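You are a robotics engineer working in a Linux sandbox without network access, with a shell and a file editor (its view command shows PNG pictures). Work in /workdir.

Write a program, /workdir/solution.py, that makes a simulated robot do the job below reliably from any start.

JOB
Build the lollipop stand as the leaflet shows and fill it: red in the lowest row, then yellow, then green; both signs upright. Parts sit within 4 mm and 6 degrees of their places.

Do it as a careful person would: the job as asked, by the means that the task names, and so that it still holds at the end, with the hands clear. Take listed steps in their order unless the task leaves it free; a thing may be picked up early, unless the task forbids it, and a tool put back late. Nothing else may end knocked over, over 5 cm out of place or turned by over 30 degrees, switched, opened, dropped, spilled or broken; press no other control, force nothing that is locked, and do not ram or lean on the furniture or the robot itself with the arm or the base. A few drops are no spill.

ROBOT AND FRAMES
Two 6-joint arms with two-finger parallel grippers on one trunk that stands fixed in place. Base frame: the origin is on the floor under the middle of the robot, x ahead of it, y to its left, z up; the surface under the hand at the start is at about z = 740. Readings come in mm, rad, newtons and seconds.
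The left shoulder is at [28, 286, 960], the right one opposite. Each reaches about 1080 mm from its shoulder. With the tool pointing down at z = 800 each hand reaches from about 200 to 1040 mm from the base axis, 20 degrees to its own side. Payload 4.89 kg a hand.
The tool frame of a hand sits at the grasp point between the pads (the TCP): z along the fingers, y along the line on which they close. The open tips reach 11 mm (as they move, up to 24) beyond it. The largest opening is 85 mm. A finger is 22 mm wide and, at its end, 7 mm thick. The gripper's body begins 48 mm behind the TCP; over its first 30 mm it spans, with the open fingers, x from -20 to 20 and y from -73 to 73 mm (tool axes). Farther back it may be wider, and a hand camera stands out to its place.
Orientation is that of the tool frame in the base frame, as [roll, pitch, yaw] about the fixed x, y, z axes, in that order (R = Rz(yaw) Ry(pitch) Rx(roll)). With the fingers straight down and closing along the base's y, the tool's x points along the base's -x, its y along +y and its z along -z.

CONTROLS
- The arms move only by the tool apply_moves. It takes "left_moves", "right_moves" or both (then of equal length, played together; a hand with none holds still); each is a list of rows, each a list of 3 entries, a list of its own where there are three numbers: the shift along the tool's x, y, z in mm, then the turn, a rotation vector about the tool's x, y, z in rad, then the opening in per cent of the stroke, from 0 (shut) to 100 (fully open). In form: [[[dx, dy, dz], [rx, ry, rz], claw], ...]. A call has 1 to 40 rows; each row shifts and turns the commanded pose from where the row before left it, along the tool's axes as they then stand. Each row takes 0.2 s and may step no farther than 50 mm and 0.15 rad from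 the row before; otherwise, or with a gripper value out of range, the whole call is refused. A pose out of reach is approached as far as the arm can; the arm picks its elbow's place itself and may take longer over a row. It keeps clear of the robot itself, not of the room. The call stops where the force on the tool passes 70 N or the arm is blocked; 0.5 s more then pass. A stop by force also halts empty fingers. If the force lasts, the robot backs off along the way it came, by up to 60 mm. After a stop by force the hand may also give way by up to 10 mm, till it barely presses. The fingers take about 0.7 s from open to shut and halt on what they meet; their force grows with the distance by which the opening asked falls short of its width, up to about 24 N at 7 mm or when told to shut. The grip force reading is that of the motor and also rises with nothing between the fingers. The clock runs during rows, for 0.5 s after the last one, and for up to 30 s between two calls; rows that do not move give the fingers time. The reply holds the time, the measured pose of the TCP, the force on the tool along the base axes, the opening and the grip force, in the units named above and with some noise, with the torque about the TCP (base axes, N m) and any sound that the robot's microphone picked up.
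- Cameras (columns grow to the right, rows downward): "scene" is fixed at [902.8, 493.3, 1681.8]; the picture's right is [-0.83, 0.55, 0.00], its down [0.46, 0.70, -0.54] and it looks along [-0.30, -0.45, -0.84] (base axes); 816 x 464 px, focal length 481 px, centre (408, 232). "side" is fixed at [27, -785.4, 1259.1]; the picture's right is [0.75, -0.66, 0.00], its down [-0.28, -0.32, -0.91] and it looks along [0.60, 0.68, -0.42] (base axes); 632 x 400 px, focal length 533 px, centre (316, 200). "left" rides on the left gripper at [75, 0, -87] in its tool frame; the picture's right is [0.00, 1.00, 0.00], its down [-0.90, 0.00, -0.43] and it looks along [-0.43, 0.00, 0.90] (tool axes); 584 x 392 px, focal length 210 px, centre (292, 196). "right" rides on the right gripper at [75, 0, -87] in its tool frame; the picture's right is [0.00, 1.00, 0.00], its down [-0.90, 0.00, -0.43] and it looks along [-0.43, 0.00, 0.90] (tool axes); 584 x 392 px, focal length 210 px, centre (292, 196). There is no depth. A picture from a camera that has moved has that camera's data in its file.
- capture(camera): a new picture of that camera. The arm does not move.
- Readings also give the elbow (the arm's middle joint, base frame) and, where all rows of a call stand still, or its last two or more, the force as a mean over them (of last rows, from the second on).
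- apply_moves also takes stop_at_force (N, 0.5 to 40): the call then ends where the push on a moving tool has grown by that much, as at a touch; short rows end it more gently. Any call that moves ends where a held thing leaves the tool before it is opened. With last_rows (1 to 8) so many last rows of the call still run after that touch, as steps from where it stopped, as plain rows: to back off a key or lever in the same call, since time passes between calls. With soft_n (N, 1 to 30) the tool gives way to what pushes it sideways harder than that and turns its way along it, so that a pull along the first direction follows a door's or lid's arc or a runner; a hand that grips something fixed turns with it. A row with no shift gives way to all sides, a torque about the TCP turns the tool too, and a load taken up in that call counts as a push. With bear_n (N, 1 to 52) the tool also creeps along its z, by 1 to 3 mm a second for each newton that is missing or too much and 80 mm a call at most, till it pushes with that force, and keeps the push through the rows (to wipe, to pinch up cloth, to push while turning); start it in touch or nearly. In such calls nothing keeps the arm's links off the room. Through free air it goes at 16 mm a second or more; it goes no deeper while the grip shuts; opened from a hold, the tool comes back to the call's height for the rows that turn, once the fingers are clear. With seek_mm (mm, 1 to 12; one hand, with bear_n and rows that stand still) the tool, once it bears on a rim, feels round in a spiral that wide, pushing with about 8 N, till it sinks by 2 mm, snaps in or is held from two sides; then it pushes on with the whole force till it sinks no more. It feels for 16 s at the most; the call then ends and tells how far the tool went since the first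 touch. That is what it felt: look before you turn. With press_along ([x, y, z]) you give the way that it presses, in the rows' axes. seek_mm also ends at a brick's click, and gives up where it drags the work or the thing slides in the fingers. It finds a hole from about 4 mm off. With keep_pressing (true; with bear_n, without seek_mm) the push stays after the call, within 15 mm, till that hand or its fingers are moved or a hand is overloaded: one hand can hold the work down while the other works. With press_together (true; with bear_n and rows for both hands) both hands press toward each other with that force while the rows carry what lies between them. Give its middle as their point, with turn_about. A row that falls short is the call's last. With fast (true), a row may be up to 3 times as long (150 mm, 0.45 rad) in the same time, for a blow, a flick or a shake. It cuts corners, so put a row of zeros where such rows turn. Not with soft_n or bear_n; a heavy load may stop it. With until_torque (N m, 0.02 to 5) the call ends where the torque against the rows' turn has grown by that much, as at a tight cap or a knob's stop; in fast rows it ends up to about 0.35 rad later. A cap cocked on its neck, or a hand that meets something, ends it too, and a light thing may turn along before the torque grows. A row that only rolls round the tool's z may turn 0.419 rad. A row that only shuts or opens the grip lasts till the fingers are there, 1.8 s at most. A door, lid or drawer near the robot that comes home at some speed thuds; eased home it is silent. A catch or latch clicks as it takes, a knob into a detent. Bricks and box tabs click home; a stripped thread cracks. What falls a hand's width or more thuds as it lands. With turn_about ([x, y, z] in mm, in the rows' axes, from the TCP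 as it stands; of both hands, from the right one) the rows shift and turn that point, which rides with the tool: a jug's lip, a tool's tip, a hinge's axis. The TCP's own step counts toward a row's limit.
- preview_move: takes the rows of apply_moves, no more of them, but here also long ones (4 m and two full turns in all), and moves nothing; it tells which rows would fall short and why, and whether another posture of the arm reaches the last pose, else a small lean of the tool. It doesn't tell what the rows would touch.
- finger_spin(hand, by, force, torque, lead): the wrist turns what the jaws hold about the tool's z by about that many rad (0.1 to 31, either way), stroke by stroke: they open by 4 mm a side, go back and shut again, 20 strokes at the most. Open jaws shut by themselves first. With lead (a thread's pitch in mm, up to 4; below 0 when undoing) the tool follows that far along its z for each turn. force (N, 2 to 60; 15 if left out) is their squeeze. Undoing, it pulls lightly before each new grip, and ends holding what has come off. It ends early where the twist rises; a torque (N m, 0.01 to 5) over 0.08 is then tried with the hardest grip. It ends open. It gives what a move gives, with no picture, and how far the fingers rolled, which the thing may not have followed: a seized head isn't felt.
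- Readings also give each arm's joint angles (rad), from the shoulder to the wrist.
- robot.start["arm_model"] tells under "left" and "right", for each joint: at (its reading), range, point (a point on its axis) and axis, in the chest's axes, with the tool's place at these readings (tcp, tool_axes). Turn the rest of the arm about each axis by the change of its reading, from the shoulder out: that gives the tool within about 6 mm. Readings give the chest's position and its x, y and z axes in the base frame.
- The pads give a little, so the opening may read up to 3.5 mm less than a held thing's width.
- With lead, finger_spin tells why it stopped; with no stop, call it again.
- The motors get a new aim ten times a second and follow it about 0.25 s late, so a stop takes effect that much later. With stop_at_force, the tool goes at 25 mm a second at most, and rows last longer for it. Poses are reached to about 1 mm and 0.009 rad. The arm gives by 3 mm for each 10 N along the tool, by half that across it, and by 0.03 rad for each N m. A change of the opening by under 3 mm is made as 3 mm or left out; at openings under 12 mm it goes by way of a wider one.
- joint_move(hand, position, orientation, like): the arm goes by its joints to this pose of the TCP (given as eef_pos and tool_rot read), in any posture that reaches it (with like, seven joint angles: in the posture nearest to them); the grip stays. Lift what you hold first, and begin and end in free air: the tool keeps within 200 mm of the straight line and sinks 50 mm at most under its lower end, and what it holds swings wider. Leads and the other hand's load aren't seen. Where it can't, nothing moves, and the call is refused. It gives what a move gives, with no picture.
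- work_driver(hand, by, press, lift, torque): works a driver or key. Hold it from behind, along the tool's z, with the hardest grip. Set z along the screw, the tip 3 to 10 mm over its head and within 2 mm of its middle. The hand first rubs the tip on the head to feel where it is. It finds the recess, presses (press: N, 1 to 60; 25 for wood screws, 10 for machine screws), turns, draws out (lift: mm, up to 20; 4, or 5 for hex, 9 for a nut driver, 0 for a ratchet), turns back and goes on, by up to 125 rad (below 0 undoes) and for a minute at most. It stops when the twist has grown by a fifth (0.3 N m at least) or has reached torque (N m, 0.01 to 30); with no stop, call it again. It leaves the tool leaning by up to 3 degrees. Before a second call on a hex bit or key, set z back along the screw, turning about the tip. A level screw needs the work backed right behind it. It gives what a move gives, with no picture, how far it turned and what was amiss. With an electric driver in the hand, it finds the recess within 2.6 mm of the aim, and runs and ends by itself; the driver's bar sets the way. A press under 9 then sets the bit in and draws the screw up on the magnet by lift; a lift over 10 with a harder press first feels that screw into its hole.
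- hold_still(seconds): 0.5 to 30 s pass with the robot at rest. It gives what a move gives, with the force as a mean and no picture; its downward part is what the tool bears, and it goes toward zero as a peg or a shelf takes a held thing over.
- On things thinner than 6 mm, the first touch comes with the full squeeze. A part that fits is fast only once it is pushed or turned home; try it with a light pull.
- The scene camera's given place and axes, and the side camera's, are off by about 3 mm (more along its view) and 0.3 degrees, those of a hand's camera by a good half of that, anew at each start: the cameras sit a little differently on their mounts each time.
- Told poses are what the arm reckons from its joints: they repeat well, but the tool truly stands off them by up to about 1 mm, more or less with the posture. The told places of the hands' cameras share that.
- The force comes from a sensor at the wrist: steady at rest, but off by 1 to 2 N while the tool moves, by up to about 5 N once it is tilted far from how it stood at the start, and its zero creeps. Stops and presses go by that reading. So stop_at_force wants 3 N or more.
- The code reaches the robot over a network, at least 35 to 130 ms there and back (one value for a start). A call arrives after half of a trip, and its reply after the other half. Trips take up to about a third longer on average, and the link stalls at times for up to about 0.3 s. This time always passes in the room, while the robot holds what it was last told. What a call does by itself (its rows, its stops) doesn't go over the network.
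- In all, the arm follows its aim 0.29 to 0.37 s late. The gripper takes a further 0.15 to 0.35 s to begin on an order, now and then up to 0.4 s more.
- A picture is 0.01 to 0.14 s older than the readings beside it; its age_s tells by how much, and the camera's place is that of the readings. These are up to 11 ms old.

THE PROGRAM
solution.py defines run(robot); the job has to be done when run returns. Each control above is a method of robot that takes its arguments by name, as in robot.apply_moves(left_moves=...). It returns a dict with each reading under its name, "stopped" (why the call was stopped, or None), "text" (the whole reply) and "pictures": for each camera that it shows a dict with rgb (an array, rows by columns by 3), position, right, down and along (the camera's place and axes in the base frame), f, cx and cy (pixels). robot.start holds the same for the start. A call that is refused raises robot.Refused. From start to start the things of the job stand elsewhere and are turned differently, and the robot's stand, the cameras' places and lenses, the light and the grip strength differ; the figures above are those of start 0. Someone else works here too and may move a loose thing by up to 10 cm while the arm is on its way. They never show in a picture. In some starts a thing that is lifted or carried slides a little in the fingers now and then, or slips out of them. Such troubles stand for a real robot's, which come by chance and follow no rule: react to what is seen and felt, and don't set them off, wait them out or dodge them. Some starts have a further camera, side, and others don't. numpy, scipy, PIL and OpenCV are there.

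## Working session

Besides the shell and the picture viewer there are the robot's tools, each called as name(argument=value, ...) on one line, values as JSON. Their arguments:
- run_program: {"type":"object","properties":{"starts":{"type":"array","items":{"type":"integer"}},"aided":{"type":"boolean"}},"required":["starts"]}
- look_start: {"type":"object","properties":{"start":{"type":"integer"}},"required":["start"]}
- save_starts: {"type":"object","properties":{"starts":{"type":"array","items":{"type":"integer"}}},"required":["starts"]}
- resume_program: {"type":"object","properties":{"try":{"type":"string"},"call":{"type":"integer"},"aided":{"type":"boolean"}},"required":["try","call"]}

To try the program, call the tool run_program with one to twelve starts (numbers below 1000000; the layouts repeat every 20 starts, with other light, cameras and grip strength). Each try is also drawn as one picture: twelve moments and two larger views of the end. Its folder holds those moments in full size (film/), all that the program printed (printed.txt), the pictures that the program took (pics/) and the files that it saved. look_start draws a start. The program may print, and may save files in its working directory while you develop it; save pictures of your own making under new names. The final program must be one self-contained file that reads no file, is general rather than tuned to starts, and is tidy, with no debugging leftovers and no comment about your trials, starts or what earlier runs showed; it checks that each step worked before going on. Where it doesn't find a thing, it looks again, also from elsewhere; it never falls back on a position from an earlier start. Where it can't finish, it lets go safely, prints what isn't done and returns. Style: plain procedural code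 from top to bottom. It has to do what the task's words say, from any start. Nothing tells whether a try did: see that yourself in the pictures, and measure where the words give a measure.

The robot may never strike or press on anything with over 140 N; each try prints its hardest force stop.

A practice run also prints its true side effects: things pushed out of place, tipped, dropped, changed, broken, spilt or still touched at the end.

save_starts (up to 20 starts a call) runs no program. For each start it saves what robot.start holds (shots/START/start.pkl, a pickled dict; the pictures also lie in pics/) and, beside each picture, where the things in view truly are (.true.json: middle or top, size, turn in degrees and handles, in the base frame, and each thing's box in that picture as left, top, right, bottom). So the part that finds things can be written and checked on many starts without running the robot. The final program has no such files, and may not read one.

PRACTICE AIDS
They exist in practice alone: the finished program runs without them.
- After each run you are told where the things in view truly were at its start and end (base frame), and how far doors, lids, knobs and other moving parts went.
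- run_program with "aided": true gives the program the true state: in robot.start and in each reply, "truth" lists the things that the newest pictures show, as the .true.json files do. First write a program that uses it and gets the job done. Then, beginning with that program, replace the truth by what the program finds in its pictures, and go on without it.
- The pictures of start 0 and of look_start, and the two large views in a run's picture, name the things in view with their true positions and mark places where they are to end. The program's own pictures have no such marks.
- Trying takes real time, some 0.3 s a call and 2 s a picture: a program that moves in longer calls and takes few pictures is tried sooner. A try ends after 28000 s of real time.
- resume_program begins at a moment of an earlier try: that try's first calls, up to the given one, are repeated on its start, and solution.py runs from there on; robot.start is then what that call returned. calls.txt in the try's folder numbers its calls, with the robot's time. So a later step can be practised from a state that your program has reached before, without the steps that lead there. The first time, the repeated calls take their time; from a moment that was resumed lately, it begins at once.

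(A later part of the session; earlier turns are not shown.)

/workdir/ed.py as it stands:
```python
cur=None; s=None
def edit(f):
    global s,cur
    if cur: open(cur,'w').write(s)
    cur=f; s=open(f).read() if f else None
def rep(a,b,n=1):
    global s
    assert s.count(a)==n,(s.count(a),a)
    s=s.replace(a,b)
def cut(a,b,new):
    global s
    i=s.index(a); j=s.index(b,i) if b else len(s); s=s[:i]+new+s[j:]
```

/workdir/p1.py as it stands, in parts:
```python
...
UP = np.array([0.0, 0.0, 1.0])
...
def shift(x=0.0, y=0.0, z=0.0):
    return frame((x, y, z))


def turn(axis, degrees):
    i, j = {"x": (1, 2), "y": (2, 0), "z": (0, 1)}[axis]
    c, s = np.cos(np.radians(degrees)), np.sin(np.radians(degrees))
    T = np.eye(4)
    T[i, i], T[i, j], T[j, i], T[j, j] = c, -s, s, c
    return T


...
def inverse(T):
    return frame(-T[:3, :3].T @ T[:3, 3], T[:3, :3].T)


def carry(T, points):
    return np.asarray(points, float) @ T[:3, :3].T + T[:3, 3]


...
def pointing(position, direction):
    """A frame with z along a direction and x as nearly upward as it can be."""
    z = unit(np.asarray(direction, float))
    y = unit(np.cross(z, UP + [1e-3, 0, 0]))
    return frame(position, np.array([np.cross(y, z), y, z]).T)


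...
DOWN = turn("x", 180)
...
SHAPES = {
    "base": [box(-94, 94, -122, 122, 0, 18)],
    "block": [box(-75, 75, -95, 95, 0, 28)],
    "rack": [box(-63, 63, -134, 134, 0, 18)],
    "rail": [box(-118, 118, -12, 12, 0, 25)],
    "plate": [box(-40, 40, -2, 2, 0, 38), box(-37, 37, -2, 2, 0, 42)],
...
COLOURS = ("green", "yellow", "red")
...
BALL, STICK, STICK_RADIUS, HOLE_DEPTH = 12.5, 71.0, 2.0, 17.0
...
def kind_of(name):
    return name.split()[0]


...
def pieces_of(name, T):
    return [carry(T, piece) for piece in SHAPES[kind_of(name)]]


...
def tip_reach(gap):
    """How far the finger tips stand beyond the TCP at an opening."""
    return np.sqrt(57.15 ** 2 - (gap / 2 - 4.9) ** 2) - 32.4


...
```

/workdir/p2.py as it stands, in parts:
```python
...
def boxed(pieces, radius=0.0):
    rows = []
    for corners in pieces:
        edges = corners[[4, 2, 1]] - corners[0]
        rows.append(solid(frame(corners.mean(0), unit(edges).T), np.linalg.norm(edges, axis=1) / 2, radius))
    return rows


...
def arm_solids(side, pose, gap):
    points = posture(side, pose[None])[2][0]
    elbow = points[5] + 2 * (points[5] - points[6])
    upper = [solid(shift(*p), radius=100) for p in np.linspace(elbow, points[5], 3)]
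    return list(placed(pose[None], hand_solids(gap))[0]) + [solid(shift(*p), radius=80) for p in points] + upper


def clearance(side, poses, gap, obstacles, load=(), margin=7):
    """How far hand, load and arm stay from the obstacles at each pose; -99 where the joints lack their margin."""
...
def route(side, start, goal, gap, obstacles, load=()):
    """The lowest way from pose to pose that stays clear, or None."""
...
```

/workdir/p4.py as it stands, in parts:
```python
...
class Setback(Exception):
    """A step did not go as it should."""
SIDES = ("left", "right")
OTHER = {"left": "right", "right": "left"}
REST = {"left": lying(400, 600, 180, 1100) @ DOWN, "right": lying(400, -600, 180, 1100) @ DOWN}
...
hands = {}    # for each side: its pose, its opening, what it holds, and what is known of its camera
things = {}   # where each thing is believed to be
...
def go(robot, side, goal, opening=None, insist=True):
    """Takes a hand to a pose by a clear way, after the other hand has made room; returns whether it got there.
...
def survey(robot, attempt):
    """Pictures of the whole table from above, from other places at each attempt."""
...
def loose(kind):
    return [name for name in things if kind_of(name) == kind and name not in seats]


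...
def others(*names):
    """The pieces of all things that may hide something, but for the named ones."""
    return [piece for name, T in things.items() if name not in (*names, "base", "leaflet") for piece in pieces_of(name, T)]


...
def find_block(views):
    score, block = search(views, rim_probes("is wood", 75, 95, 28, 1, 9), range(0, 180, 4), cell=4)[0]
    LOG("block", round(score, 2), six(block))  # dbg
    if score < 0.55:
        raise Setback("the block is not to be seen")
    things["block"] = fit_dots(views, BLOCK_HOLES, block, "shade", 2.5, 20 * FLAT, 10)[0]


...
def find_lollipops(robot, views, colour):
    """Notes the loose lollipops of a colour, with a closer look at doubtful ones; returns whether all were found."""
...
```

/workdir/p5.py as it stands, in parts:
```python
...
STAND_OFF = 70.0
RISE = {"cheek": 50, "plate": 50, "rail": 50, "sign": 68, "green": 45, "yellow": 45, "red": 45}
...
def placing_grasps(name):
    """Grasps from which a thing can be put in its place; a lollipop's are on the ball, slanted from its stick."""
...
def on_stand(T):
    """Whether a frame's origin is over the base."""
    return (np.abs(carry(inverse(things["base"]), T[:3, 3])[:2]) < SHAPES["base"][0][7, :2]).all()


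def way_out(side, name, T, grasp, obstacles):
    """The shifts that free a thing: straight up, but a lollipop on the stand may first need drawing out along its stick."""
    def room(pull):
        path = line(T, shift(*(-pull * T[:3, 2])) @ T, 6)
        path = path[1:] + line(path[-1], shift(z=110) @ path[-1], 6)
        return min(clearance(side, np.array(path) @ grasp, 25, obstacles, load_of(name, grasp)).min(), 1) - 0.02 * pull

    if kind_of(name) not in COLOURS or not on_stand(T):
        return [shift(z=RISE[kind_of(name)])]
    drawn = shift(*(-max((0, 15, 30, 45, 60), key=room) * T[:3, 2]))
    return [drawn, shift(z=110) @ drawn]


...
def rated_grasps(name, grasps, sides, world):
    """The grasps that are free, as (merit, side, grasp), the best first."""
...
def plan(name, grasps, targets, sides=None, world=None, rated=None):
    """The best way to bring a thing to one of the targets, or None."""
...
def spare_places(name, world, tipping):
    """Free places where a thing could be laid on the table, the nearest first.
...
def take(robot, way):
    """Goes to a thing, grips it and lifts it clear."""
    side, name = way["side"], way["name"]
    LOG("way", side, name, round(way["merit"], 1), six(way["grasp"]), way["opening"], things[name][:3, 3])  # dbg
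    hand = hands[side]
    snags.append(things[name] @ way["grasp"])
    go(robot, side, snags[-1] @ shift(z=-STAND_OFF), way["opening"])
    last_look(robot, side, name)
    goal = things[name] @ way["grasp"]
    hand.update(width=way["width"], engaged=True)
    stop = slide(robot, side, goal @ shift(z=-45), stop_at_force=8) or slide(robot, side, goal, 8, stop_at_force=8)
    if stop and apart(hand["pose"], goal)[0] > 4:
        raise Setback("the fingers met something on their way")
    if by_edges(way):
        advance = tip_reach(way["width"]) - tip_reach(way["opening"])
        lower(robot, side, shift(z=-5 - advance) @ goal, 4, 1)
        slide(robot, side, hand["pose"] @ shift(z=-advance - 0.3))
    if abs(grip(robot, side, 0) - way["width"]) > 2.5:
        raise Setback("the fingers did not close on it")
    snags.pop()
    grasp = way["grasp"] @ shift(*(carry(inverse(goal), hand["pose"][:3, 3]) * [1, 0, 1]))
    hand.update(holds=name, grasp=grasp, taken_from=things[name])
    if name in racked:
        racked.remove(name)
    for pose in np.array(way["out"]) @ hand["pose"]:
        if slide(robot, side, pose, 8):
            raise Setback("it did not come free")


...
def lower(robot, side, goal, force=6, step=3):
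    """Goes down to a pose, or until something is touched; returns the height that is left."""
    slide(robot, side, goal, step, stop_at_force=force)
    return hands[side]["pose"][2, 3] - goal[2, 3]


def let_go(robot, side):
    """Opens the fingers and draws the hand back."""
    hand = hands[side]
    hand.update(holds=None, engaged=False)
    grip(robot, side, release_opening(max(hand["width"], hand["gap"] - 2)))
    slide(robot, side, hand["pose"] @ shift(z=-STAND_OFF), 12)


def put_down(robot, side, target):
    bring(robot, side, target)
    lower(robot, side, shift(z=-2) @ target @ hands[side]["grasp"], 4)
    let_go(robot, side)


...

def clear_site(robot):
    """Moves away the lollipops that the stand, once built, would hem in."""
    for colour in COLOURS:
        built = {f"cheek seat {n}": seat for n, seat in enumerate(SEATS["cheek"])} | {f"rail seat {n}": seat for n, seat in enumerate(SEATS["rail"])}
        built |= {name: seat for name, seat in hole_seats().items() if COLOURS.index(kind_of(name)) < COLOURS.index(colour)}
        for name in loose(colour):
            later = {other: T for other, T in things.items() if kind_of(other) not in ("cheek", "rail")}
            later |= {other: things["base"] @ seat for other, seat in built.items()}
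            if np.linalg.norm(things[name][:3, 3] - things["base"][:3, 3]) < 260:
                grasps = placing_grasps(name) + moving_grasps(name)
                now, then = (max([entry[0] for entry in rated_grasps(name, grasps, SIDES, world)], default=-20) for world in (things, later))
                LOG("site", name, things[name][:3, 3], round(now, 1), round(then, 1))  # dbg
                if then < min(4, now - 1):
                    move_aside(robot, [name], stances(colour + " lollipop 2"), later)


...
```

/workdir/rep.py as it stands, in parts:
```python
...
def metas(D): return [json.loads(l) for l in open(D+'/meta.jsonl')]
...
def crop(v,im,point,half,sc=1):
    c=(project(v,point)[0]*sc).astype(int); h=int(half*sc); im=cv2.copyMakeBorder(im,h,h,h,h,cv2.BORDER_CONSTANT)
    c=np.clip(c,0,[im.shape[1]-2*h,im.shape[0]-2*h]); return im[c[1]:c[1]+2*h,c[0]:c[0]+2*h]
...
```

```bash
cd /workdir && python3 -c "
from PIL import Image
W=Image.new('RGB',(1280,1600))
for i,k in enumerate((115,116,118,119)):
    W.paste(Image.open(f'runs/040_start{k}/film.png').crop((0,600,1280,1000)),(0,400*i))
W.save('v/m.png')
"; cat p2.py
```

```text
# ---------------------------------------------------------------- reach and clearance
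# A solid is a row of 16 numbers: middle, axes, half sizes, and a radius by which the box is rounded out.

JOINT_RANGE = np.array([[-170, 61], [-95, 112], [7, 159], [-66, 271], [18, 147], [-175, 175]])
SHOULDER = np.array([60.0, -420.0, 960.0])
MIRROR = {"right": np.array([1.0, 1.0, 1.0]), "left": np.array([1.0, -1.0, 1.0])}


def solid(T, half=(0, 0, 0), radius=0.0):
    return np.concatenate([T[:3, 3], T[:3, :3].ravel(), half, [radius]])


def boxed(pieces, radius=0.0):
    rows = []
    for corners in pieces:
        edges = corners[[4, 2, 1]] - corners[0]
        rows.append(solid(frame(corners.mean(0), unit(edges).T), np.linalg.norm(edges, axis=1) / 2, radius))
    return rows


def corners_of(body):
    half = body[12:15] + body[15]
    return carry(frame(body[:3], body[3:12].reshape(3, 3)), box(*np.ravel([-half, half], "F")))


def placed(poses, solids):
    """Solids carried along by each of some frames: an array of poses by solids by 16."""
    solids, R = np.asarray(solids), poses[:, None, :3, :3]
    middle = (R @ solids[:, :3, None])[..., 0] + poses[:, None, :3, 3]
    axes = (R @ solids[:, 3:12].reshape(-1, 3, 3)).reshape(len(poses), -1, 9)
    return np.concatenate([middle, axes, np.broadcast_to(solids[:, 12:], middle.shape[:2] + (4,))], -1)


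def separation(a, b):
    """A lower bound of the distance within each pair of solids; below zero where they overlap."""
    Ra, Rb = a[:, 3:12].reshape(-1, 3, 3), b[:, 3:12].reshape(-1, 3, 3)
    R = Ra.transpose(0, 2, 1) @ Rb
    t = np.einsum("nij,ni->nj", Ra, b[:, :3] - a[:, :3])
    back = np.einsum("nij,ni->nj", R, t)
    own, other = np.broadcast_to(np.eye(3), R.shape), R.transpose(0, 2, 1)
    nearest = [t - np.clip(t, -a[:, 12:15], a[:, 12:15]), np.einsum("nij,nj->ni", R, back - np.clip(back, -b[:, 12:15], b[:, 12:15]))]
    axes = np.concatenate([own, other, np.cross(own[:, :, None], other[:, None]).reshape(-1, 9, 3), np.stack(nearest, 1)], 1)
    length = np.linalg.norm(axes, axis=-1)
    gaps = np.abs(axes @ t[..., None]) - np.abs(axes) @ a[:, 12:15, None] - np.abs(axes @ R) @ b[:, 12:15, None]
    return np.where(length > 1e-6, gaps[..., 0] / (length + 1e-12), -99).max(1) - a[:, 15] - b[:, 15]


def nearness(moving, obstacles, far=30.0):
    """For each set of moving solids, the least distance to the obstacles, counted up to far."""
    obstacles = np.asarray(obstacles)
    flat = moving.reshape(-1, 16)
    size = np.linalg.norm(flat[:, 12:15], axis=1) + flat[:, 15] + far
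    least, pairs = np.full(len(flat), far), []
    for k, obstacle in enumerate(obstacles):
        local = np.abs((flat[:, :3] - obstacle[:3]) @ obstacle[3:12].reshape(3, 3)) - obstacle[12:15]
        near = np.flatnonzero((np.maximum(local, 0) ** 2).sum(1) < (size + obstacle[15]) ** 2)
        pairs.append(np.stack([near, np.full(len(near), k)]))
    i, k = np.hstack(pairs)
    np.minimum.at(least, i, separation(flat[i], obstacles[k]))
    return least.reshape(moving.shape[:2]).min(1)


def posture(side, poses):
    """The arm's joint angles at each tool pose, the degrees it has to spare there, and points along its links."""
    z, x = poses[:, :3, 2] * MIRROR[side], poses[:, :3, 0] * MIRROR[side]
    wrist = poses[:, :3, 3] * MIRROR[side] - 242.1 * z - SHOULDER
    radius = np.hypot(wrist[:, 0], wrist[:, 1])
    pan = np.arctan2(wrist[:, 1], wrist[:, 0]) - np.arcsin(133.8 / np.maximum(radius, 134))
    ahead = np.stack([np.cos(pan), np.sin(pan), 0 * pan], -1)
    across = np.cross(UP, ahead)
    link = unit(np.cross(z, across) + 1e-9)
    forearm_end = wrist - 100 * link
    out, up = (forearm_end * ahead).sum(1), forearm_end[:, 2]
    cosine = np.clip((out ** 2 + up ** 2 - 425 ** 2 - 392 ** 2) / (2 * 425 * 392), -1, 1)
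    elbow = np.arccos(cosine)
    lift = np.arctan2(out, up) - np.arctan2(392 * np.sin(elbow), 425 + 392 * cosine)
    pitch = lift + elbow - np.arctan2(-link[:, 2], (link * ahead).sum(1))
    roll = np.arctan2((x * np.cross(link, z)).sum(1), -(x * link).sum(1))
    joints = np.degrees(np.stack([pan, lift, elbow, pitch, np.arccos(np.clip((z * across).sum(1), -1, 1)), roll], -1))
    spare = np.column_stack([joints - JOINT_RANGE[:, 0], JOINT_RANGE[:, 1] - joints, (radius - 210) / 8]).min(1)
    elbow_at = 425 * (np.sin(lift)[:, None] * ahead + np.cos(lift)[:, None] * UP)
    forearm = [elbow_at + share * (forearm_end - 127 * across - elbow_at) for share in (0.4, 0.6, 0.8, 1.0)]
    points = np.stack([wrist + 55 * z, wrist, wrist - 25 * z, forearm_end, forearm_end - 60 * across] + forearm, 1)
    return joints, spare, (points + SHOULDER) * MIRROR[side]


def tool_pose(side, joints):
    pan, lift, elbow, pitch, tilt, roll = np.radians(joints)
    ahead = np.array([np.cos(pan), np.sin(pan), 0.0])
    across = np.cross(UP, ahead)
    upper, fore, link = (np.sin(a) * ahead + np.cos(a) * UP for a in (lift, lift + elbow, lift + elbow - pitch + np.pi / 2))
    z = np.cos(tilt) * across + np.sin(tilt) * np.cross(across, link)
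    x = np.sin(roll) * np.cross(link, z) - np.cos(roll) * link
    position = SHOULDER + 425 * upper + 392 * fore + 133.8 * across + 100 * link + 242.1 * z
    position, x, z = np.array([position, x, z]) * MIRROR[side]
    return frame(position, np.array([x, np.cross(z, x), z]).T)


def hand_solids(gap):
    """The hand in its tool frame; the farther from the finger tips, the more margin is built in."""
    face, tip = gap / 2, tip_reach(gap)
    solids = boxed([box(-20, 20, -70, 70, -92, -50), box(-57, -30, -23, 23, -123, -83), box(38, 105, -22, 22, -125, -82)], 2)
    solids.append(solid(shift(z=-150), (12, 12, 34), 29))
    for side in (1, -1):
        flip = [1, side, 1]
        solids += boxed([box(-11, 11, face, face + 7.5, tip - 38, tip) * flip, box(-7, 7, face, face + 12.5, tip - 38, tip - 5) * flip])
        solids += boxed([box(-14, 14, face - 2, face + 31, -36, tip - 38) * flip, box(-19, 19, 8, face / 2 + 52, -50, -34) * flip], 1)
    return solids


def arm_solids(side, pose, gap):
    points = posture(side, pose[None])[2][0]
    elbow = points[5] + 2 * (points[5] - points[6])
    upper = [solid(shift(*p), radius=100) for p in np.linspace(elbow, points[5], 3)]
    return list(placed(pose[None], hand_solids(gap))[0]) + [solid(shift(*p), radius=80) for p in points] + upper


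def clearance(side, poses, gap, obstacles, load=(), margin=7):
    """How far hand, load and arm stay from the obstacles at each pose; -99 where the joints lack their margin."""
    poses = np.asarray(poses)
    _, spare, points = posture(side, poses)
    reached, result = spare > margin, np.full(len(poses), -99.0)
    if reached.any():
        arm = np.tile(solid(np.eye(4), radius=58), (reached.sum(), points.shape[1], 1))
        arm[..., :3] = points[reached]
        result[reached] = nearness(np.hstack([placed(poses[reached], hand_solids(gap) + list(load)), arm]), obstacles)
    return result


def line(A, B, step=44.0, step_angle=7.5):
    """Poses from A (left out) straight to B."""
    swing = Rotation.from_matrix(B[:3, :3] @ A[:3, :3].T).as_rotvec(degrees=True)
    n = int(max(apart(A, B)[0] / step, np.linalg.norm(swing) / step_angle)) + 1
    return [frame(A[:3, 3] + share * (B[:3, 3] - A[:3, 3]), (nudge([0, 0, 0, *(share * swing)]) @ A)[:3, :3])
            for share in np.arange(1, n + 1) / n]


def sweep(side, A, B, step=44.0, step_angle=7.5):
    """Poses from A (left out) to B, with the joints turning evenly."""
    first, last = posture(side, np.array([A, B]))[0]
    coarse = [tool_pose(side, joints) for joints in np.linspace(first, last, 7)]
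    longest = np.max([np.divide(apart(S, T), (step, step_angle)) for S, T in zip(coarse, coarse[1:])])
    return [tool_pose(side, joints) for joints in np.linspace(first, last, int(6 * longest) + 2)[1:]]


def raised(side, T, height):
    """A pose lifted to a height, and drawn toward the shoulder or away from it as far as the arm needs."""
    inward = unit((SHOULDER * MIRROR[side] - T[:3, 3]) * [1, 1, 0])
    poses = np.array([shift(*(inward * d + UP * (height - T[2, 3]))) @ T for d in sorted(range(-160, 300, 20), key=abs)])
    joints, spare, _ = posture(side, poses)
    good = (spare > 3) & (joints[:, 2] > 24)
    return poses[np.argmax(good)] if height > T[2, 3] and good.any() else T


def route(side, start, goal, gap, obstacles, load=()):
    """The lowest way from pose to pose that stays clear, or None."""
    ends = clearance(side, [start, goal], gap, obstacles, load, -99) - 2
    if ends[1] < -4:
        return None
    margin = min(posture(side, start[None])[1][0], 3) - 2
    for height, move in itertools.product((0, 860, 920, 980, 1040, 1100, 1160), (line, lambda *poses: sweep(side, *poses))):
        A, B = raised(side, start, height), raised(side, goal, height)
        up, across, down = [start] + line(start, A, 15), move(A, B, 15, 4), line(B, goal, 15)
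        poses = np.array(up + across + down)
        if np.abs(np.diff(posture(side, poses)[0], axis=0)).max() < 20:
            growing = [min(ends + 0.04 * np.array([sum(apart(T, A)), sum(apart(T, B))])) for T in across]
            needed = np.minimum(15, [ends[0]] * len(up) + growing + [ends[1]] * len(down))
            if (clearance(side, poses, gap, obstacles, load, margin) > needed).all():
                way = line(start, A) + move(A, B) + line(B, goal)
                return [T for T, before in zip(way, [start] + way) if sum(apart(T, before)) > 0.01] or [goal]
    return None
```

View /workdir/v/m.png

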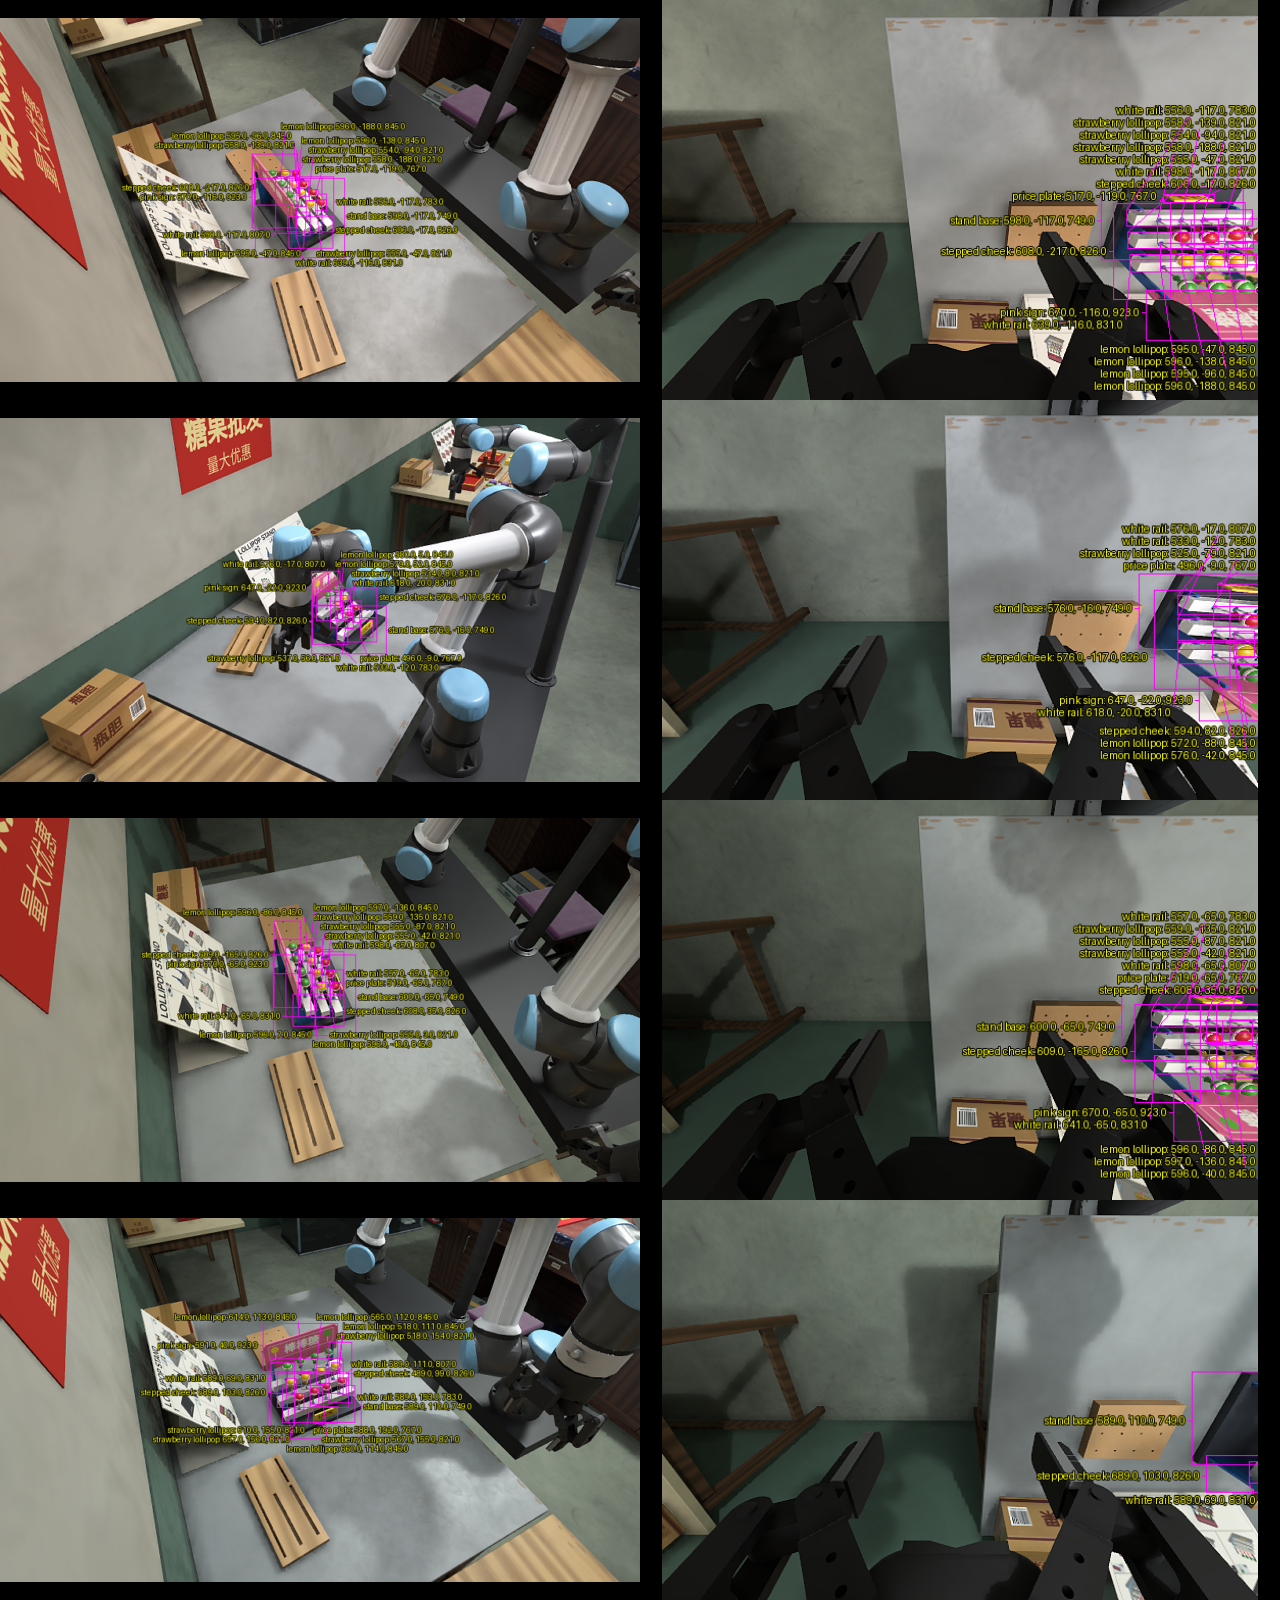

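```bash
cd /workdir
python3 - <<'EOF'
exec(open('ed.py').read())
edit('p5.py')
rep('''def way_out(side, name, T, grasp, obstacles):
    """The shifts that free a thing: straight up, but a lollipop on the stand may first need drawing out along its stick."""''',
'''def lodged(T):
    """Whether a lollipop's stick is lodged in the block."""
    slack = 15 if T[2, 2] < -0.6 else -4
    return (np.abs(carry(inverse(things["block"]) @ T, (0, 0, STICK))) < SHAPES["block"][0][7] + [slack, slack, -4]).all()


def way_out(side, name, T, grasp, obstacles):
    """The shifts that free a thing: straight up, but a lollipop on the stand or in the block is first drawn out along its stick."""''')
rep('''    if kind_of(name) not in COLOURS or not on_stand(T):
        return [shift(z=RISE[kind_of(name)])]
    drawn = shift(*(-max((0, 15, 30, 45, 60), key=room) * T[:3, 2]))
''','''    if kind_of(name) not in COLOURS or not (on_stand(T) or lodged(T)):
        return [shift(z=RISE[kind_of(name)])]
    drawn = shift(*(-max((45,) if lodged(T) else (0, 15, 30, 45, 60), key=room) * T[:3, 2]))
''')
rep('''    for pose in np.array(way["out"]) @ hand["pose"]:
''','''    if "hold" in way:
        go(robot, OTHER[side], shift(z=25) @ way["hold"], 0)
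        hands[OTHER[side]].update(width=0.0, engaged=True)
        if lower(robot, OTHER[side], shift(z=-20) @ way["hold"], 8) < 3:
            raise Setback("the block is not where it was seen")
    for pose in np.array(way["out"]) @ hand["pose"]:
''')
rep('''def clear_site(robot):
    """Moves away the lollipops that the stand, once built, would hem in."""
    for colour in COLOURS:
''','''def block_hold(side, name, grasp):
    """Where the other hand can hold the block down while this one pulls a lollipop out of it; or None."""
    tool, spots = things[name] @ grasp, carry(things["block"], list(itertools.product((-35, 0, 35), (-55, 0, 55), [32])))
    stations = [tool] + [step @ tool for step in way_out(side, name, things[name], grasp, table_top)]
    obstacles = table_top + [s for T in stations for s in arm_solids(side, T, 25)] + boxed(others("block")) + boxed(pieces_of("leaflet", things["leaflet"]))
    leans = np.array([turn("z", toward) @ turn("y", lean) @ turn("z", roll) @ DOWN @ shift(z=-tip_reach(0))
                      for toward in range(0, 360, 30) for lean in (25, 45) for roll in (0, 90, 180, 270)])
    poses = np.vstack([shift(*spot) @ leans for spot in spots])
    rooms = np.min([clearance(OTHER[side], poses @ shift(z=-back), 0, obstacles) for back in (0, STAND_OFF)], 0)
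    merits = np.where(rooms > 15, rooms - 0.15 * np.repeat(np.linalg.norm(spots - things[name][:3, 3], axis=1), len(leans)), -99)
    return next((poses[k] for k in np.argsort(-merits)[:5] if rooms[k] > 15
                 and route(OTHER[side], REST[OTHER[side]], shift(z=25) @ poses[k], 0, obstacles)), None)


def pull_from_block(robot, name):
    """Pulls a lollipop out of the block, which the other hand holds down, and lays it on the table."""
    rated = rated_grasps(name, placing_grasps(name), SIDES, things)
    rated = list(itertools.islice((entry for entry in rated if block_hold(entry[1], name, entry[2][1]) is not None), 8))
    ways = (plan(name, None, [shift(z=1) @ place @ turn("z", roll) for roll in range(0, 360, 10)], rated=rated) for place in spare_places(name, things, False)[:60])
    way = rated and next(filter(None, ways), None)
    if not way:
        raise Setback("no grasp is free")
    take(robot, dict(way, hold=block_hold(way["side"], name, way["grasp"])))
    let_go(robot, OTHER[way["side"]])
    put_down(robot, way["side"], way["target"])
    things[name] = pointing(way["target"][:3, 3] - UP, way["target"][:3, 2])


def clear_site(robot):
    """Frees the lollipops that are lodged in the block, and moves away those that the stand, once built, would hem in."""
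    for name in [name for colour in COLOURS for name in loose(colour) if lodged(things[name])]:
        pull_from_block(robot, name)
    for colour in COLOURS:
''')
edit(None)
EOF
cat > t8.py <<'EOF'
exec(open('rep.py').read())
import glob
# lodged flags and block places in all runs with meta
seen={}
for D in sorted(glob.glob('runs/0[23]*_start*')):
    if not os.path.exists(D+'/meta.jsonl'): continue
    n=int(D.split('start')[1])%20
    M=metas(D)
    m=next((m for m in M if sum(kind_of(k) in COLOURS for k in m['things'])==12 and 'block' in m['things']),None)
    if m is None or m['seats']: continue
    things.clear(); things.update({k:np.array(a) for k,a in m['things'].items()})
    L=[(k,carry(inverse(things['block'])@T,(0,0,STICK)).round(0).tolist(),round(T[2,2],2)) for k,T in things.items() if kind_of(k) in COLOURS and lodged(T)]
    print(D,n,things['block'][:2,3].round(0),L)
EOF
python3 t8.py
```

```text
runs/020_start0 0 [ 662. -296.] []
runs/020_start1 1 [ 613. -245.] []
runs/020_start2 2 [ 712. -197.] []
runs/020_start3 3 [ 613. -195.] []
runs/022_start1 1 [ 614. -245.] []
runs/022_start2 2 [ 712. -197.] []
runs/022_start3 3 [ 613. -195.] []
runs/022_start4 4 [ 763. -244.] []
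runs/022_start5 5 [ 612. -295.] []
runs/022_start6 6 [ 663. -395.] []
runs/022_start7 7 [ 663. -345.] []
runs/022_start8 8 [ 612. -346.] []
runs/023_start1 1 [ 613. -245.] []
runs/023_start4 4 [ 763. -245.] []
runs/023_start5 5 [ 612. -295.] []
runs/023_start6 6 [ 663. -395.] []
runs/023_start7 7 [ 663. -345.] []
runs/023_start8 8 [ 612. -346.] []
runs/024_start10 10 [ 614. -346.] []
runs/024_start4 4 [ 763. -244.] []
runs/024_start7 7 [ 663. -346.] []
runs/024_start9 9 [ 613. -195.] []
runs/025_start11 11 [ 664. -245.] []
runs/025_start12 12 [ 614. -395.] []
runs/025_start13 13 [ 612. -296.] []
runs/025_start15 15 [ 612. -394.] []
runs/030_start13 13 [ 612. -296.] []
runs/030_start14 14 [ 612. -295.] []
runs/030_start16 16 [ 614. -296.] []
runs/030_start17 17 [ 613. -296.] [('red 3', [72.0, 27.0, 11.0], np.float64(-1.0))]
runs/030_start18 18 [ 612. -346.] []
runs/030_start19 19 [ 613. -195.] []
runs/031_start0 0 [ 662. -295.] []
runs/031_start1 1 [ 614. -245.] []
runs/031_start19 19 [ 613. -196.] []
runs/031_start2 2 [ 712. -196.] []
runs/032_start21 1 [ 612. -244.] []
runs/032_start22 2 [ 712. -194.] []
runs/032_start31 11 [ 663. -246.] []
runs/032_start32 12 [ 612. -394.] []
runs/032_start33 13 [ 614. -295.] []
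runs/032_start34 14 [ 612. -296.] []
```

```bash
cd /workdir && cat > t8.py <<'EOF'
exec(open('rep.py').read())
def setup(D):
    M=metas(D)
    m=next((m for m in M if sum(kind_of(k) in COLOURS for k in m['things'])==12 and 'block' in m['things']),None)
    things.clear(); things.update({k:np.array(a) for k,a in m['things'].items()})
    for s in SIDES: hands[s]=dict(pose=REST[s],holds=None,gap=85,opening=85,engaged=False,width=0)
class Done(Exception): pass
def take(robot,way):
    T=things[way['name']]@way['grasp']
    print('   ',way['side'],round(way['merit'],1),'tool z',T[:3,2].round(2).tolist(),'hold',way['hold'][:3,3].round(0),way['hold'][:3,2].round(2).tolist(),'to',way['target'][:3,3].round(0)); raise Done
def trial(name):
    t=time.time()
    try: pull_from_block(None,name)
    except Done: pass
    except Setback as e: print('    FAIL',e)
    print('   ',round(time.time()-t,1),'s')
setup('runs/030_start17'); trial('red 3')
for D in ('runs/032_start32','runs/024_start4'):
  for xy in ((73,-60),(-73,20),(0,93),(20,-93)):
    setup(D); things['red 1']=pointing(carry(things['block'],(*xy,82)),(0.02,0,-1)); print(D,xy); trial('red 1')
EOF
python3 t8.py
```

```text
    left 6.7 tool z [-0.34, -0.55, -0.76] hold [ 639. -301.  794.] [0.37, 0.21, -0.91] to [ 460. -416.  754.]
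    6.6 s
runs/032_start32 (73, -60)
    left 6.6 tool z [-0.45, -0.46, -0.76] hold [ 577. -412.  789.] [0.0, 0.71, -0.71] to [620. 126. 754.]
    7.3 s
runs/032_start32 (-73, 20)
    left 6.3 tool z [0.18, -0.63, -0.75] hold [ 638. -464.  789.] [0.35, 0.61, -0.71] to [620. 126. 754.]
    10.6 s
runs/032_start32 (0, 93)
    right 6.3 tool z [-0.62, -0.17, -0.77] hold [ 568. -389.  794.] [0.37, -0.21, -0.91] to [ 660. -554.  754.]
    7.2 s
runs/032_start32 (20, -93)
    left 6.6 tool z [-0.45, -0.46, -0.76] hold [ 572. -348.  794.] [0.21, 0.37, -0.91] to [620. 126. 754.]
    7.3 s
runs/024_start4 (73, -60)
    left 6.1 tool z [0.34, -0.57, -0.75] hold [ 755. -314.  789.] [0.35, 0.61, -0.71] to [ 700. -404.  754.]
    7.5 s
runs/024_start4 (-73, 20)
    left 6.5 tool z [-0.31, -0.57, -0.76] hold [ 737. -259.  789.] [-0.35, 0.61, -0.71] to [ 700. -404.  754.]
    7.0 s
runs/024_start4 (0, 93)
    left 6.1 tool z [0.34, -0.57, -0.75] hold [ 803. -198.  794.] [-0.21, 0.37, -0.91] to [ 700. -404.  754.]
    6.2 s
runs/024_start4 (20, -93)
    right 5.6 tool z [0.48, -0.46, -0.75] hold [ 798. -172.  789.] [-0.0, -0.71, -0.71] to [ 700. -404.  754.]
    8.9 s
```

```bash
cd /workdir && cat > exb.py <<'EOF'

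# ---- practice harness: stops after the site is cleared
def fit_in(robot, *a): raise SystemExit_
class SystemExit_(Exception): pass
_run=run
def run(robot):
    try: _run(robot)
    except SystemExit_:
        views=survey(robot,0); find_block(views); find_lollipops(robot,views,'red')
        for side in SIDES: go(robot, side, REST[side], 85)
EOF
./build.sh p1.py p2.py p3.py dbg.py p4.py p5.py exb.py
```

```text
(no output)
```

run_program(starts=[17], aided=true)

```text
start 17: the program ran to its end; ended at 251 s after 102 calls; force stops 0; side effects: none; picture: runs/041_start17/film.png
truly, at the start (base frame, mm): stand base middle [650.0, 29.0, 749.0], turned 176.0 degrees; stepped cheek middle [749.0, 361.0, 826.0], turned -95.0 degrees; stepped cheek middle [703.0, 365.0, 826.0], turned -95.0 degrees; price plate middle [692.0, 241.0, 767.0], turned -95.0 degrees; pink sign middle [789.0, 317.0, 793.0], turned -95.0 degrees; white rail middle [536.0, 334.0, 752.0], turned -102.0 degrees; strawberry lollipop middle [444.0, -109.0, 748.0], turned 121.0 degrees; strawberry lollipop middle [656.0, -464.0, 748.0], turned -42.0 degrees; strawberry lollipop middle [516.0, -261.0, 748.0], turned -1.0 degrees; strawberry lollipop middle [685.0, -269.0, 790.0], turned -109.0 degrees; white rail middle [322.0, 70.0, 752.0], turned 113.0 degrees; lemon lollipop middle [713.0, -186.0, 748.0], turned -155.0 degrees; lemon lollipop middle [780.0, -148.0, 748.0], turned -15.0 degrees; lemon lollipop middle [624.0, -434.0, 748.0], turned -117.0 degrees; lemon lollipop middle [754.0, -278.0, 748.0], turned 115.0 degrees; white rail middle [634.0, 300.0, 752.0], turned -86.0 degrees
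truly, at the end (base frame, mm): stand base middle [650.0, 29.0, 749.0], turned 176.0 degrees; stepped cheek middle [749.0, 361.0, 826.0], turned -95.0 degrees; stepped cheek middle [703.0, 365.0, 826.0], turned -95.0 degrees; price plate middle [692.0, 241.0, 767.0], turned -95.0 degrees; pink sign middle [789.0, 317.0, 793.0], turned -95.0 degrees; white rail middle [536.0, 334.0, 752.0], turned -102.0 degrees; strawberry lollipop middle [444.0, -109.0, 748.0], turned 121.0 degrees; strawberry lollipop middle [656.0, -464.0, 748.0], turned -42.0 degrees; strawberry lollipop middle [516.0, -261.0, 748.0], turned -1.0 degrees; strawberry lollipop middle [459.0, -456.0, 748.0], turned 146.0 degrees; white rail middle [322.0, 70.0, 752.0], turned 113.0 degrees; lemon lollipop middle [713.0, -186.0, 748.0], turned -155.0 degrees; lemon lollipop middle [780.0, -148.0, 748.0], turned -15.0 degrees; lemon lollipop middle [624.0, -434.0, 748.0], turned -117.0 degrees; lemon lollipop middle [754.0, -278.0, 748.0], turned 115.0 degrees; white rail middle [634.0, 300.0, 752.0], turned -86.0 degrees
```

```bash
cd /workdir && grep -n -A32 "^way" runs/041_start17/log.txt | cut -c1-190 | head -50; grep "^red\|^doubt\|^block" runs/041_start17/log.txt | cut -c1-150
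```

```text
85:way left red 3 6.7 [ 11.1  -6.4 -10.1 -10.7 -40.  -28.7] 40 [ 684.8 -269.6  822.2]
86-   .55 r t138 n13  at[ 399.  -600.2 1100.4] err[ 1.  -0.2 -0.4  0.1 -0.1  0.2] F[0.3, -0.2, 0.0] gap85.2  
87-   .56 l t140 n1  at[ 400.6  600.9 1099.5] err[-0.1 -0.   0.   0.   0.   0.1] F[-0.1, 0.0, -0.3] gap40.0  
88-   .57 l t145 n21  at[ 710.5 -220.5  882.8] err[-0.3 -3.5  4.   0.7  0.2 -0.1] F[0.4, -1.5, -0.7] gap40.0  
89-   .58 l t146 n1  at[ 714.9 -219.7  885.2] err[ 0.4 -0.2  0.3 -0.4 -0.1  0.2] F[0.1, -1.0, -0.9] gap40.0  
90-   #59 picture 22 last_look<take
91-pre 0.93 0.22 [ 2.3 -0.8  0.  -1.7  0.  -0. ] truth[-2.3 -0.7  3.2]t0
92-   .60 l t148 n1 {'stop_at_force': 8} at[ 707.7 -230.3  866.3] err[ 0.2 -0.2 -0.6 -0.1 -0.  -0.1] F[0.3, -1.9, -0.9] gap40.0  
93-   .61 l t151 n6 {'stop_at_force': 8} at[ 693.  -256.6  831.9] err[ 0.3 -0.   0.2  0.3  0.1  0.2] F[0.3, -1.3, -0.7] gap40.0  
94-   .62 l t152 n1  at[ 693.1 -256.2  831.7] err[ 0.4 -0.1 -0.1  0.   0.1  0. ] F[-0.5, -3.2, -1.3] gap25.2  
95-   .63 r t154 n1  at[ 399.4 -600.1 1100.3] err[-0.1 -0.1  0.2  0.   0.   0. ] F[0.3, -0.5, 0.2] gap0.0  
96-   .64 r t157 n11  at[ 638.5 -299.6  819.8] err[-0.3  1.4 -0.5  0.2  0.1 -0.1] F[-0.2, 0.1, 0.7] gap0.0  
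97-   .65 r t158 n1  at[ 639.1 -301.7  819.5] err[ 0.3 -0.7 -0.4 -0.   0.   0. ] F[0.2, -0.2, 0.3] gap0.0  
98-   .66 r t161 n16 {'stop_at_force': 8} at[ 639.8 -301.2  794.5] err[ -8.9  -0.6 -18.2   0.1   0.1   0. ] F[-0.2, 0.2, 1.6] gap0.0 stopped in row 12 (right hand): the force on the tool cha
99-   .67 l t163 n6  at[ 692.3 -257.2  875.6] err[ 0.   0.6  1.2 -0.2 -0.1 -0. ] F[0.2, -1.2, -1.2] gap25.2  
100-   .68 l t167 n14  at[ 691.5 -256.2  986.2] err[-0.1 -0.6  0.5 -0.2 -0.1 -0. ] F[0.6, -1.7, -2.0] gap25.2  
101-   .69 r t168 n1  at[ 639.9 -301.3  794.8] err[-0.1 -0.  -0.3  0.   0.   0. ] F[-0.2, 0.6, 1.5] gap14.0  
102-   .70 r t170 n6  at[ 613.5 -315.9  857.5] err[ 0.9  0.5  0.4 -0.3 -0.   0.2] F[0.4, 0.1, 0.0] gap14.0  
103-   .71 r t173 n10  at[ 400.7 -600.1 1099.7] err[-0.7 -0.1  0.3  0.  -0.4  0.1] F[0.2, -0.5, 0.1] gap14.0  
104-   .72 r t175 n1  at[ 400.7 -600.2 1099.8] err[-0.  -0.1 -0.1  0.   0.2 -0. ] F[0.6, -0.2, 0.1] gap85.2  
105-   .73 l t182 n30  at[ 458.  -407.8  813.2] err[-0.4  0.6 -0.5 -0.2 -0.1  0.1] F[0.7, -1.1, -1.0] gap24.8  
106-   .74 l t186 n16 {'stop_at_force': 4} at[ 458.3 -408.2  766.1] err[-0.1  0.4 -0.2 -0.1  0.   0.1] F[0.7, -1.5, -0.8] gap24.8  
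107-   .75 l t187 n1  at[ 458.3 -408.2  765.8] err[-0.2  0.   0.2  0.   0.   0. ] F[0.6, -1.0, -0.8] gap32.8  
108-   .76 l t189 n6  at[ 450.  -363.3  818.3] err[-0.6  0.5  0.4  0.   0.   0. ] F[0.6, -1.3, -1.3] gap32.8  
109-site green 2 [ 643.9 -122.6  752.5] 7.0 7.0
110-site green 3 [ 599.5 -171.4  752.5] 2.1 2.1
111-site yellow 1 [ 701.9 -160.2  752.5] 7.0 7.0
112-site yellow 2 [ 774.1 -177.5  752.5] 6.6 6.6
113-site red 1 [469.7 -96.  752.5] 7.0 7.0
114-===== a cheek
115-   .77 l t204 n16  at[ 559.9  259.7 1060. ] err[ 0.1 -0.3  0.   0.4  0.2 -0.3] F[0.0, 0.1, 0.0] gap32.8  
116-   .78 l t206 n1  at[ 560.1  259.8 1059.9] err[-0.2  0.1  0.  -0.3  0.1  0.1] F[-0.2, -0.4, -0.2] gap85.2  
117-   #79 picture 23 survey<run
block 0.83 [ 612. -296.  740.    0.    0.    0.]
red [472.5 -95.  753. ] [469.7 -96.  752.5] [-0.88, -0.47, -0.1] 0.91 0.81
red [ 685.  -272.5  820. ] [ 685.8 -274.3  818.5] [-0.21, 0.77, 0.61] 0.77 0.14
red [ 517.5 -287.5  753. ] [ 516.9 -293.   752.5] [-0.02, 1.0, -0.1] 0.84 0.76
red [ 640. -485.  753.] [ 639.5 -485.6  752.9] [0.26, 0.93, 0.25] 0.72 0.45
red [ 642.5 -465.   767. ] [ 639.4 -485.6  753. ] [0.27, 0.93, 0.24] 0.72 0.46
red [ 520.  -267.5  767. ] [ 516.9 -293.   752.5] [-0.02, 1.0, -0.1] 0.84 0.76
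red [490. -80. 781.] [469.7 -96.  752.5] [-0.88, -0.47, -0.1] 0.91 0.81
red [ 687.5 -295.   781. ] [ 685.2 -273.4  819.2] [-0.04, 0.77, 0.63] 0.78 0.09
doubt red [ 685.2 -273.4  819.2] [ 684.8 -269.6  822.2] [0.01, 0.0, -1.0] 0.97 0.21
doubt red [ 639.4 -485.6  753. ] [ 637.6 -486.5  752.5] [0.63, 0.77, -0.12] 0.95 0.84
block 0.92 [ 628. -288.  740.    0.    0.    8.]
red [ 517.5 -287.5  753. ] [ 517.2 -291.2  754.7] [-0.03, 1.0, -0.09] 0.89 0.76
red [ 462.5 -425.   753. ] [ 462.2 -427.2  752.5] [-0.09, -0.99, -0.12] 0.89 0.93
red [ 640.  -482.5  753. ] [ 640.  -486.5  749.5] [0.25, 0.91, 0.32] 0.71 0.43
red [470. -95. 753.] [470.1 -95.4 752.5] [-0.88, -0.47, -0.1] 0.87 0.82
red [ 515.  -267.5  767. ] [ 517.2 -291.2  754.6] [-0.03, 1.0, -0.09] 0.89 0.76
red [ 642.5 -462.5  767. ] [ 640.3 -486.2  750. ] [0.23, 0.92, 0.32] 0.71 0.66
red [ 465.  -402.5  781. ] [ 465.8 -402.5  783. ] [-0.08, -0.98, -0.16] 0.58 0.39
doubt red [ 640.3 -486.2  750. ] [ 637.5 -486.6  752.5] [0.63, 0.77, -0.13] 0.94 0.84
```

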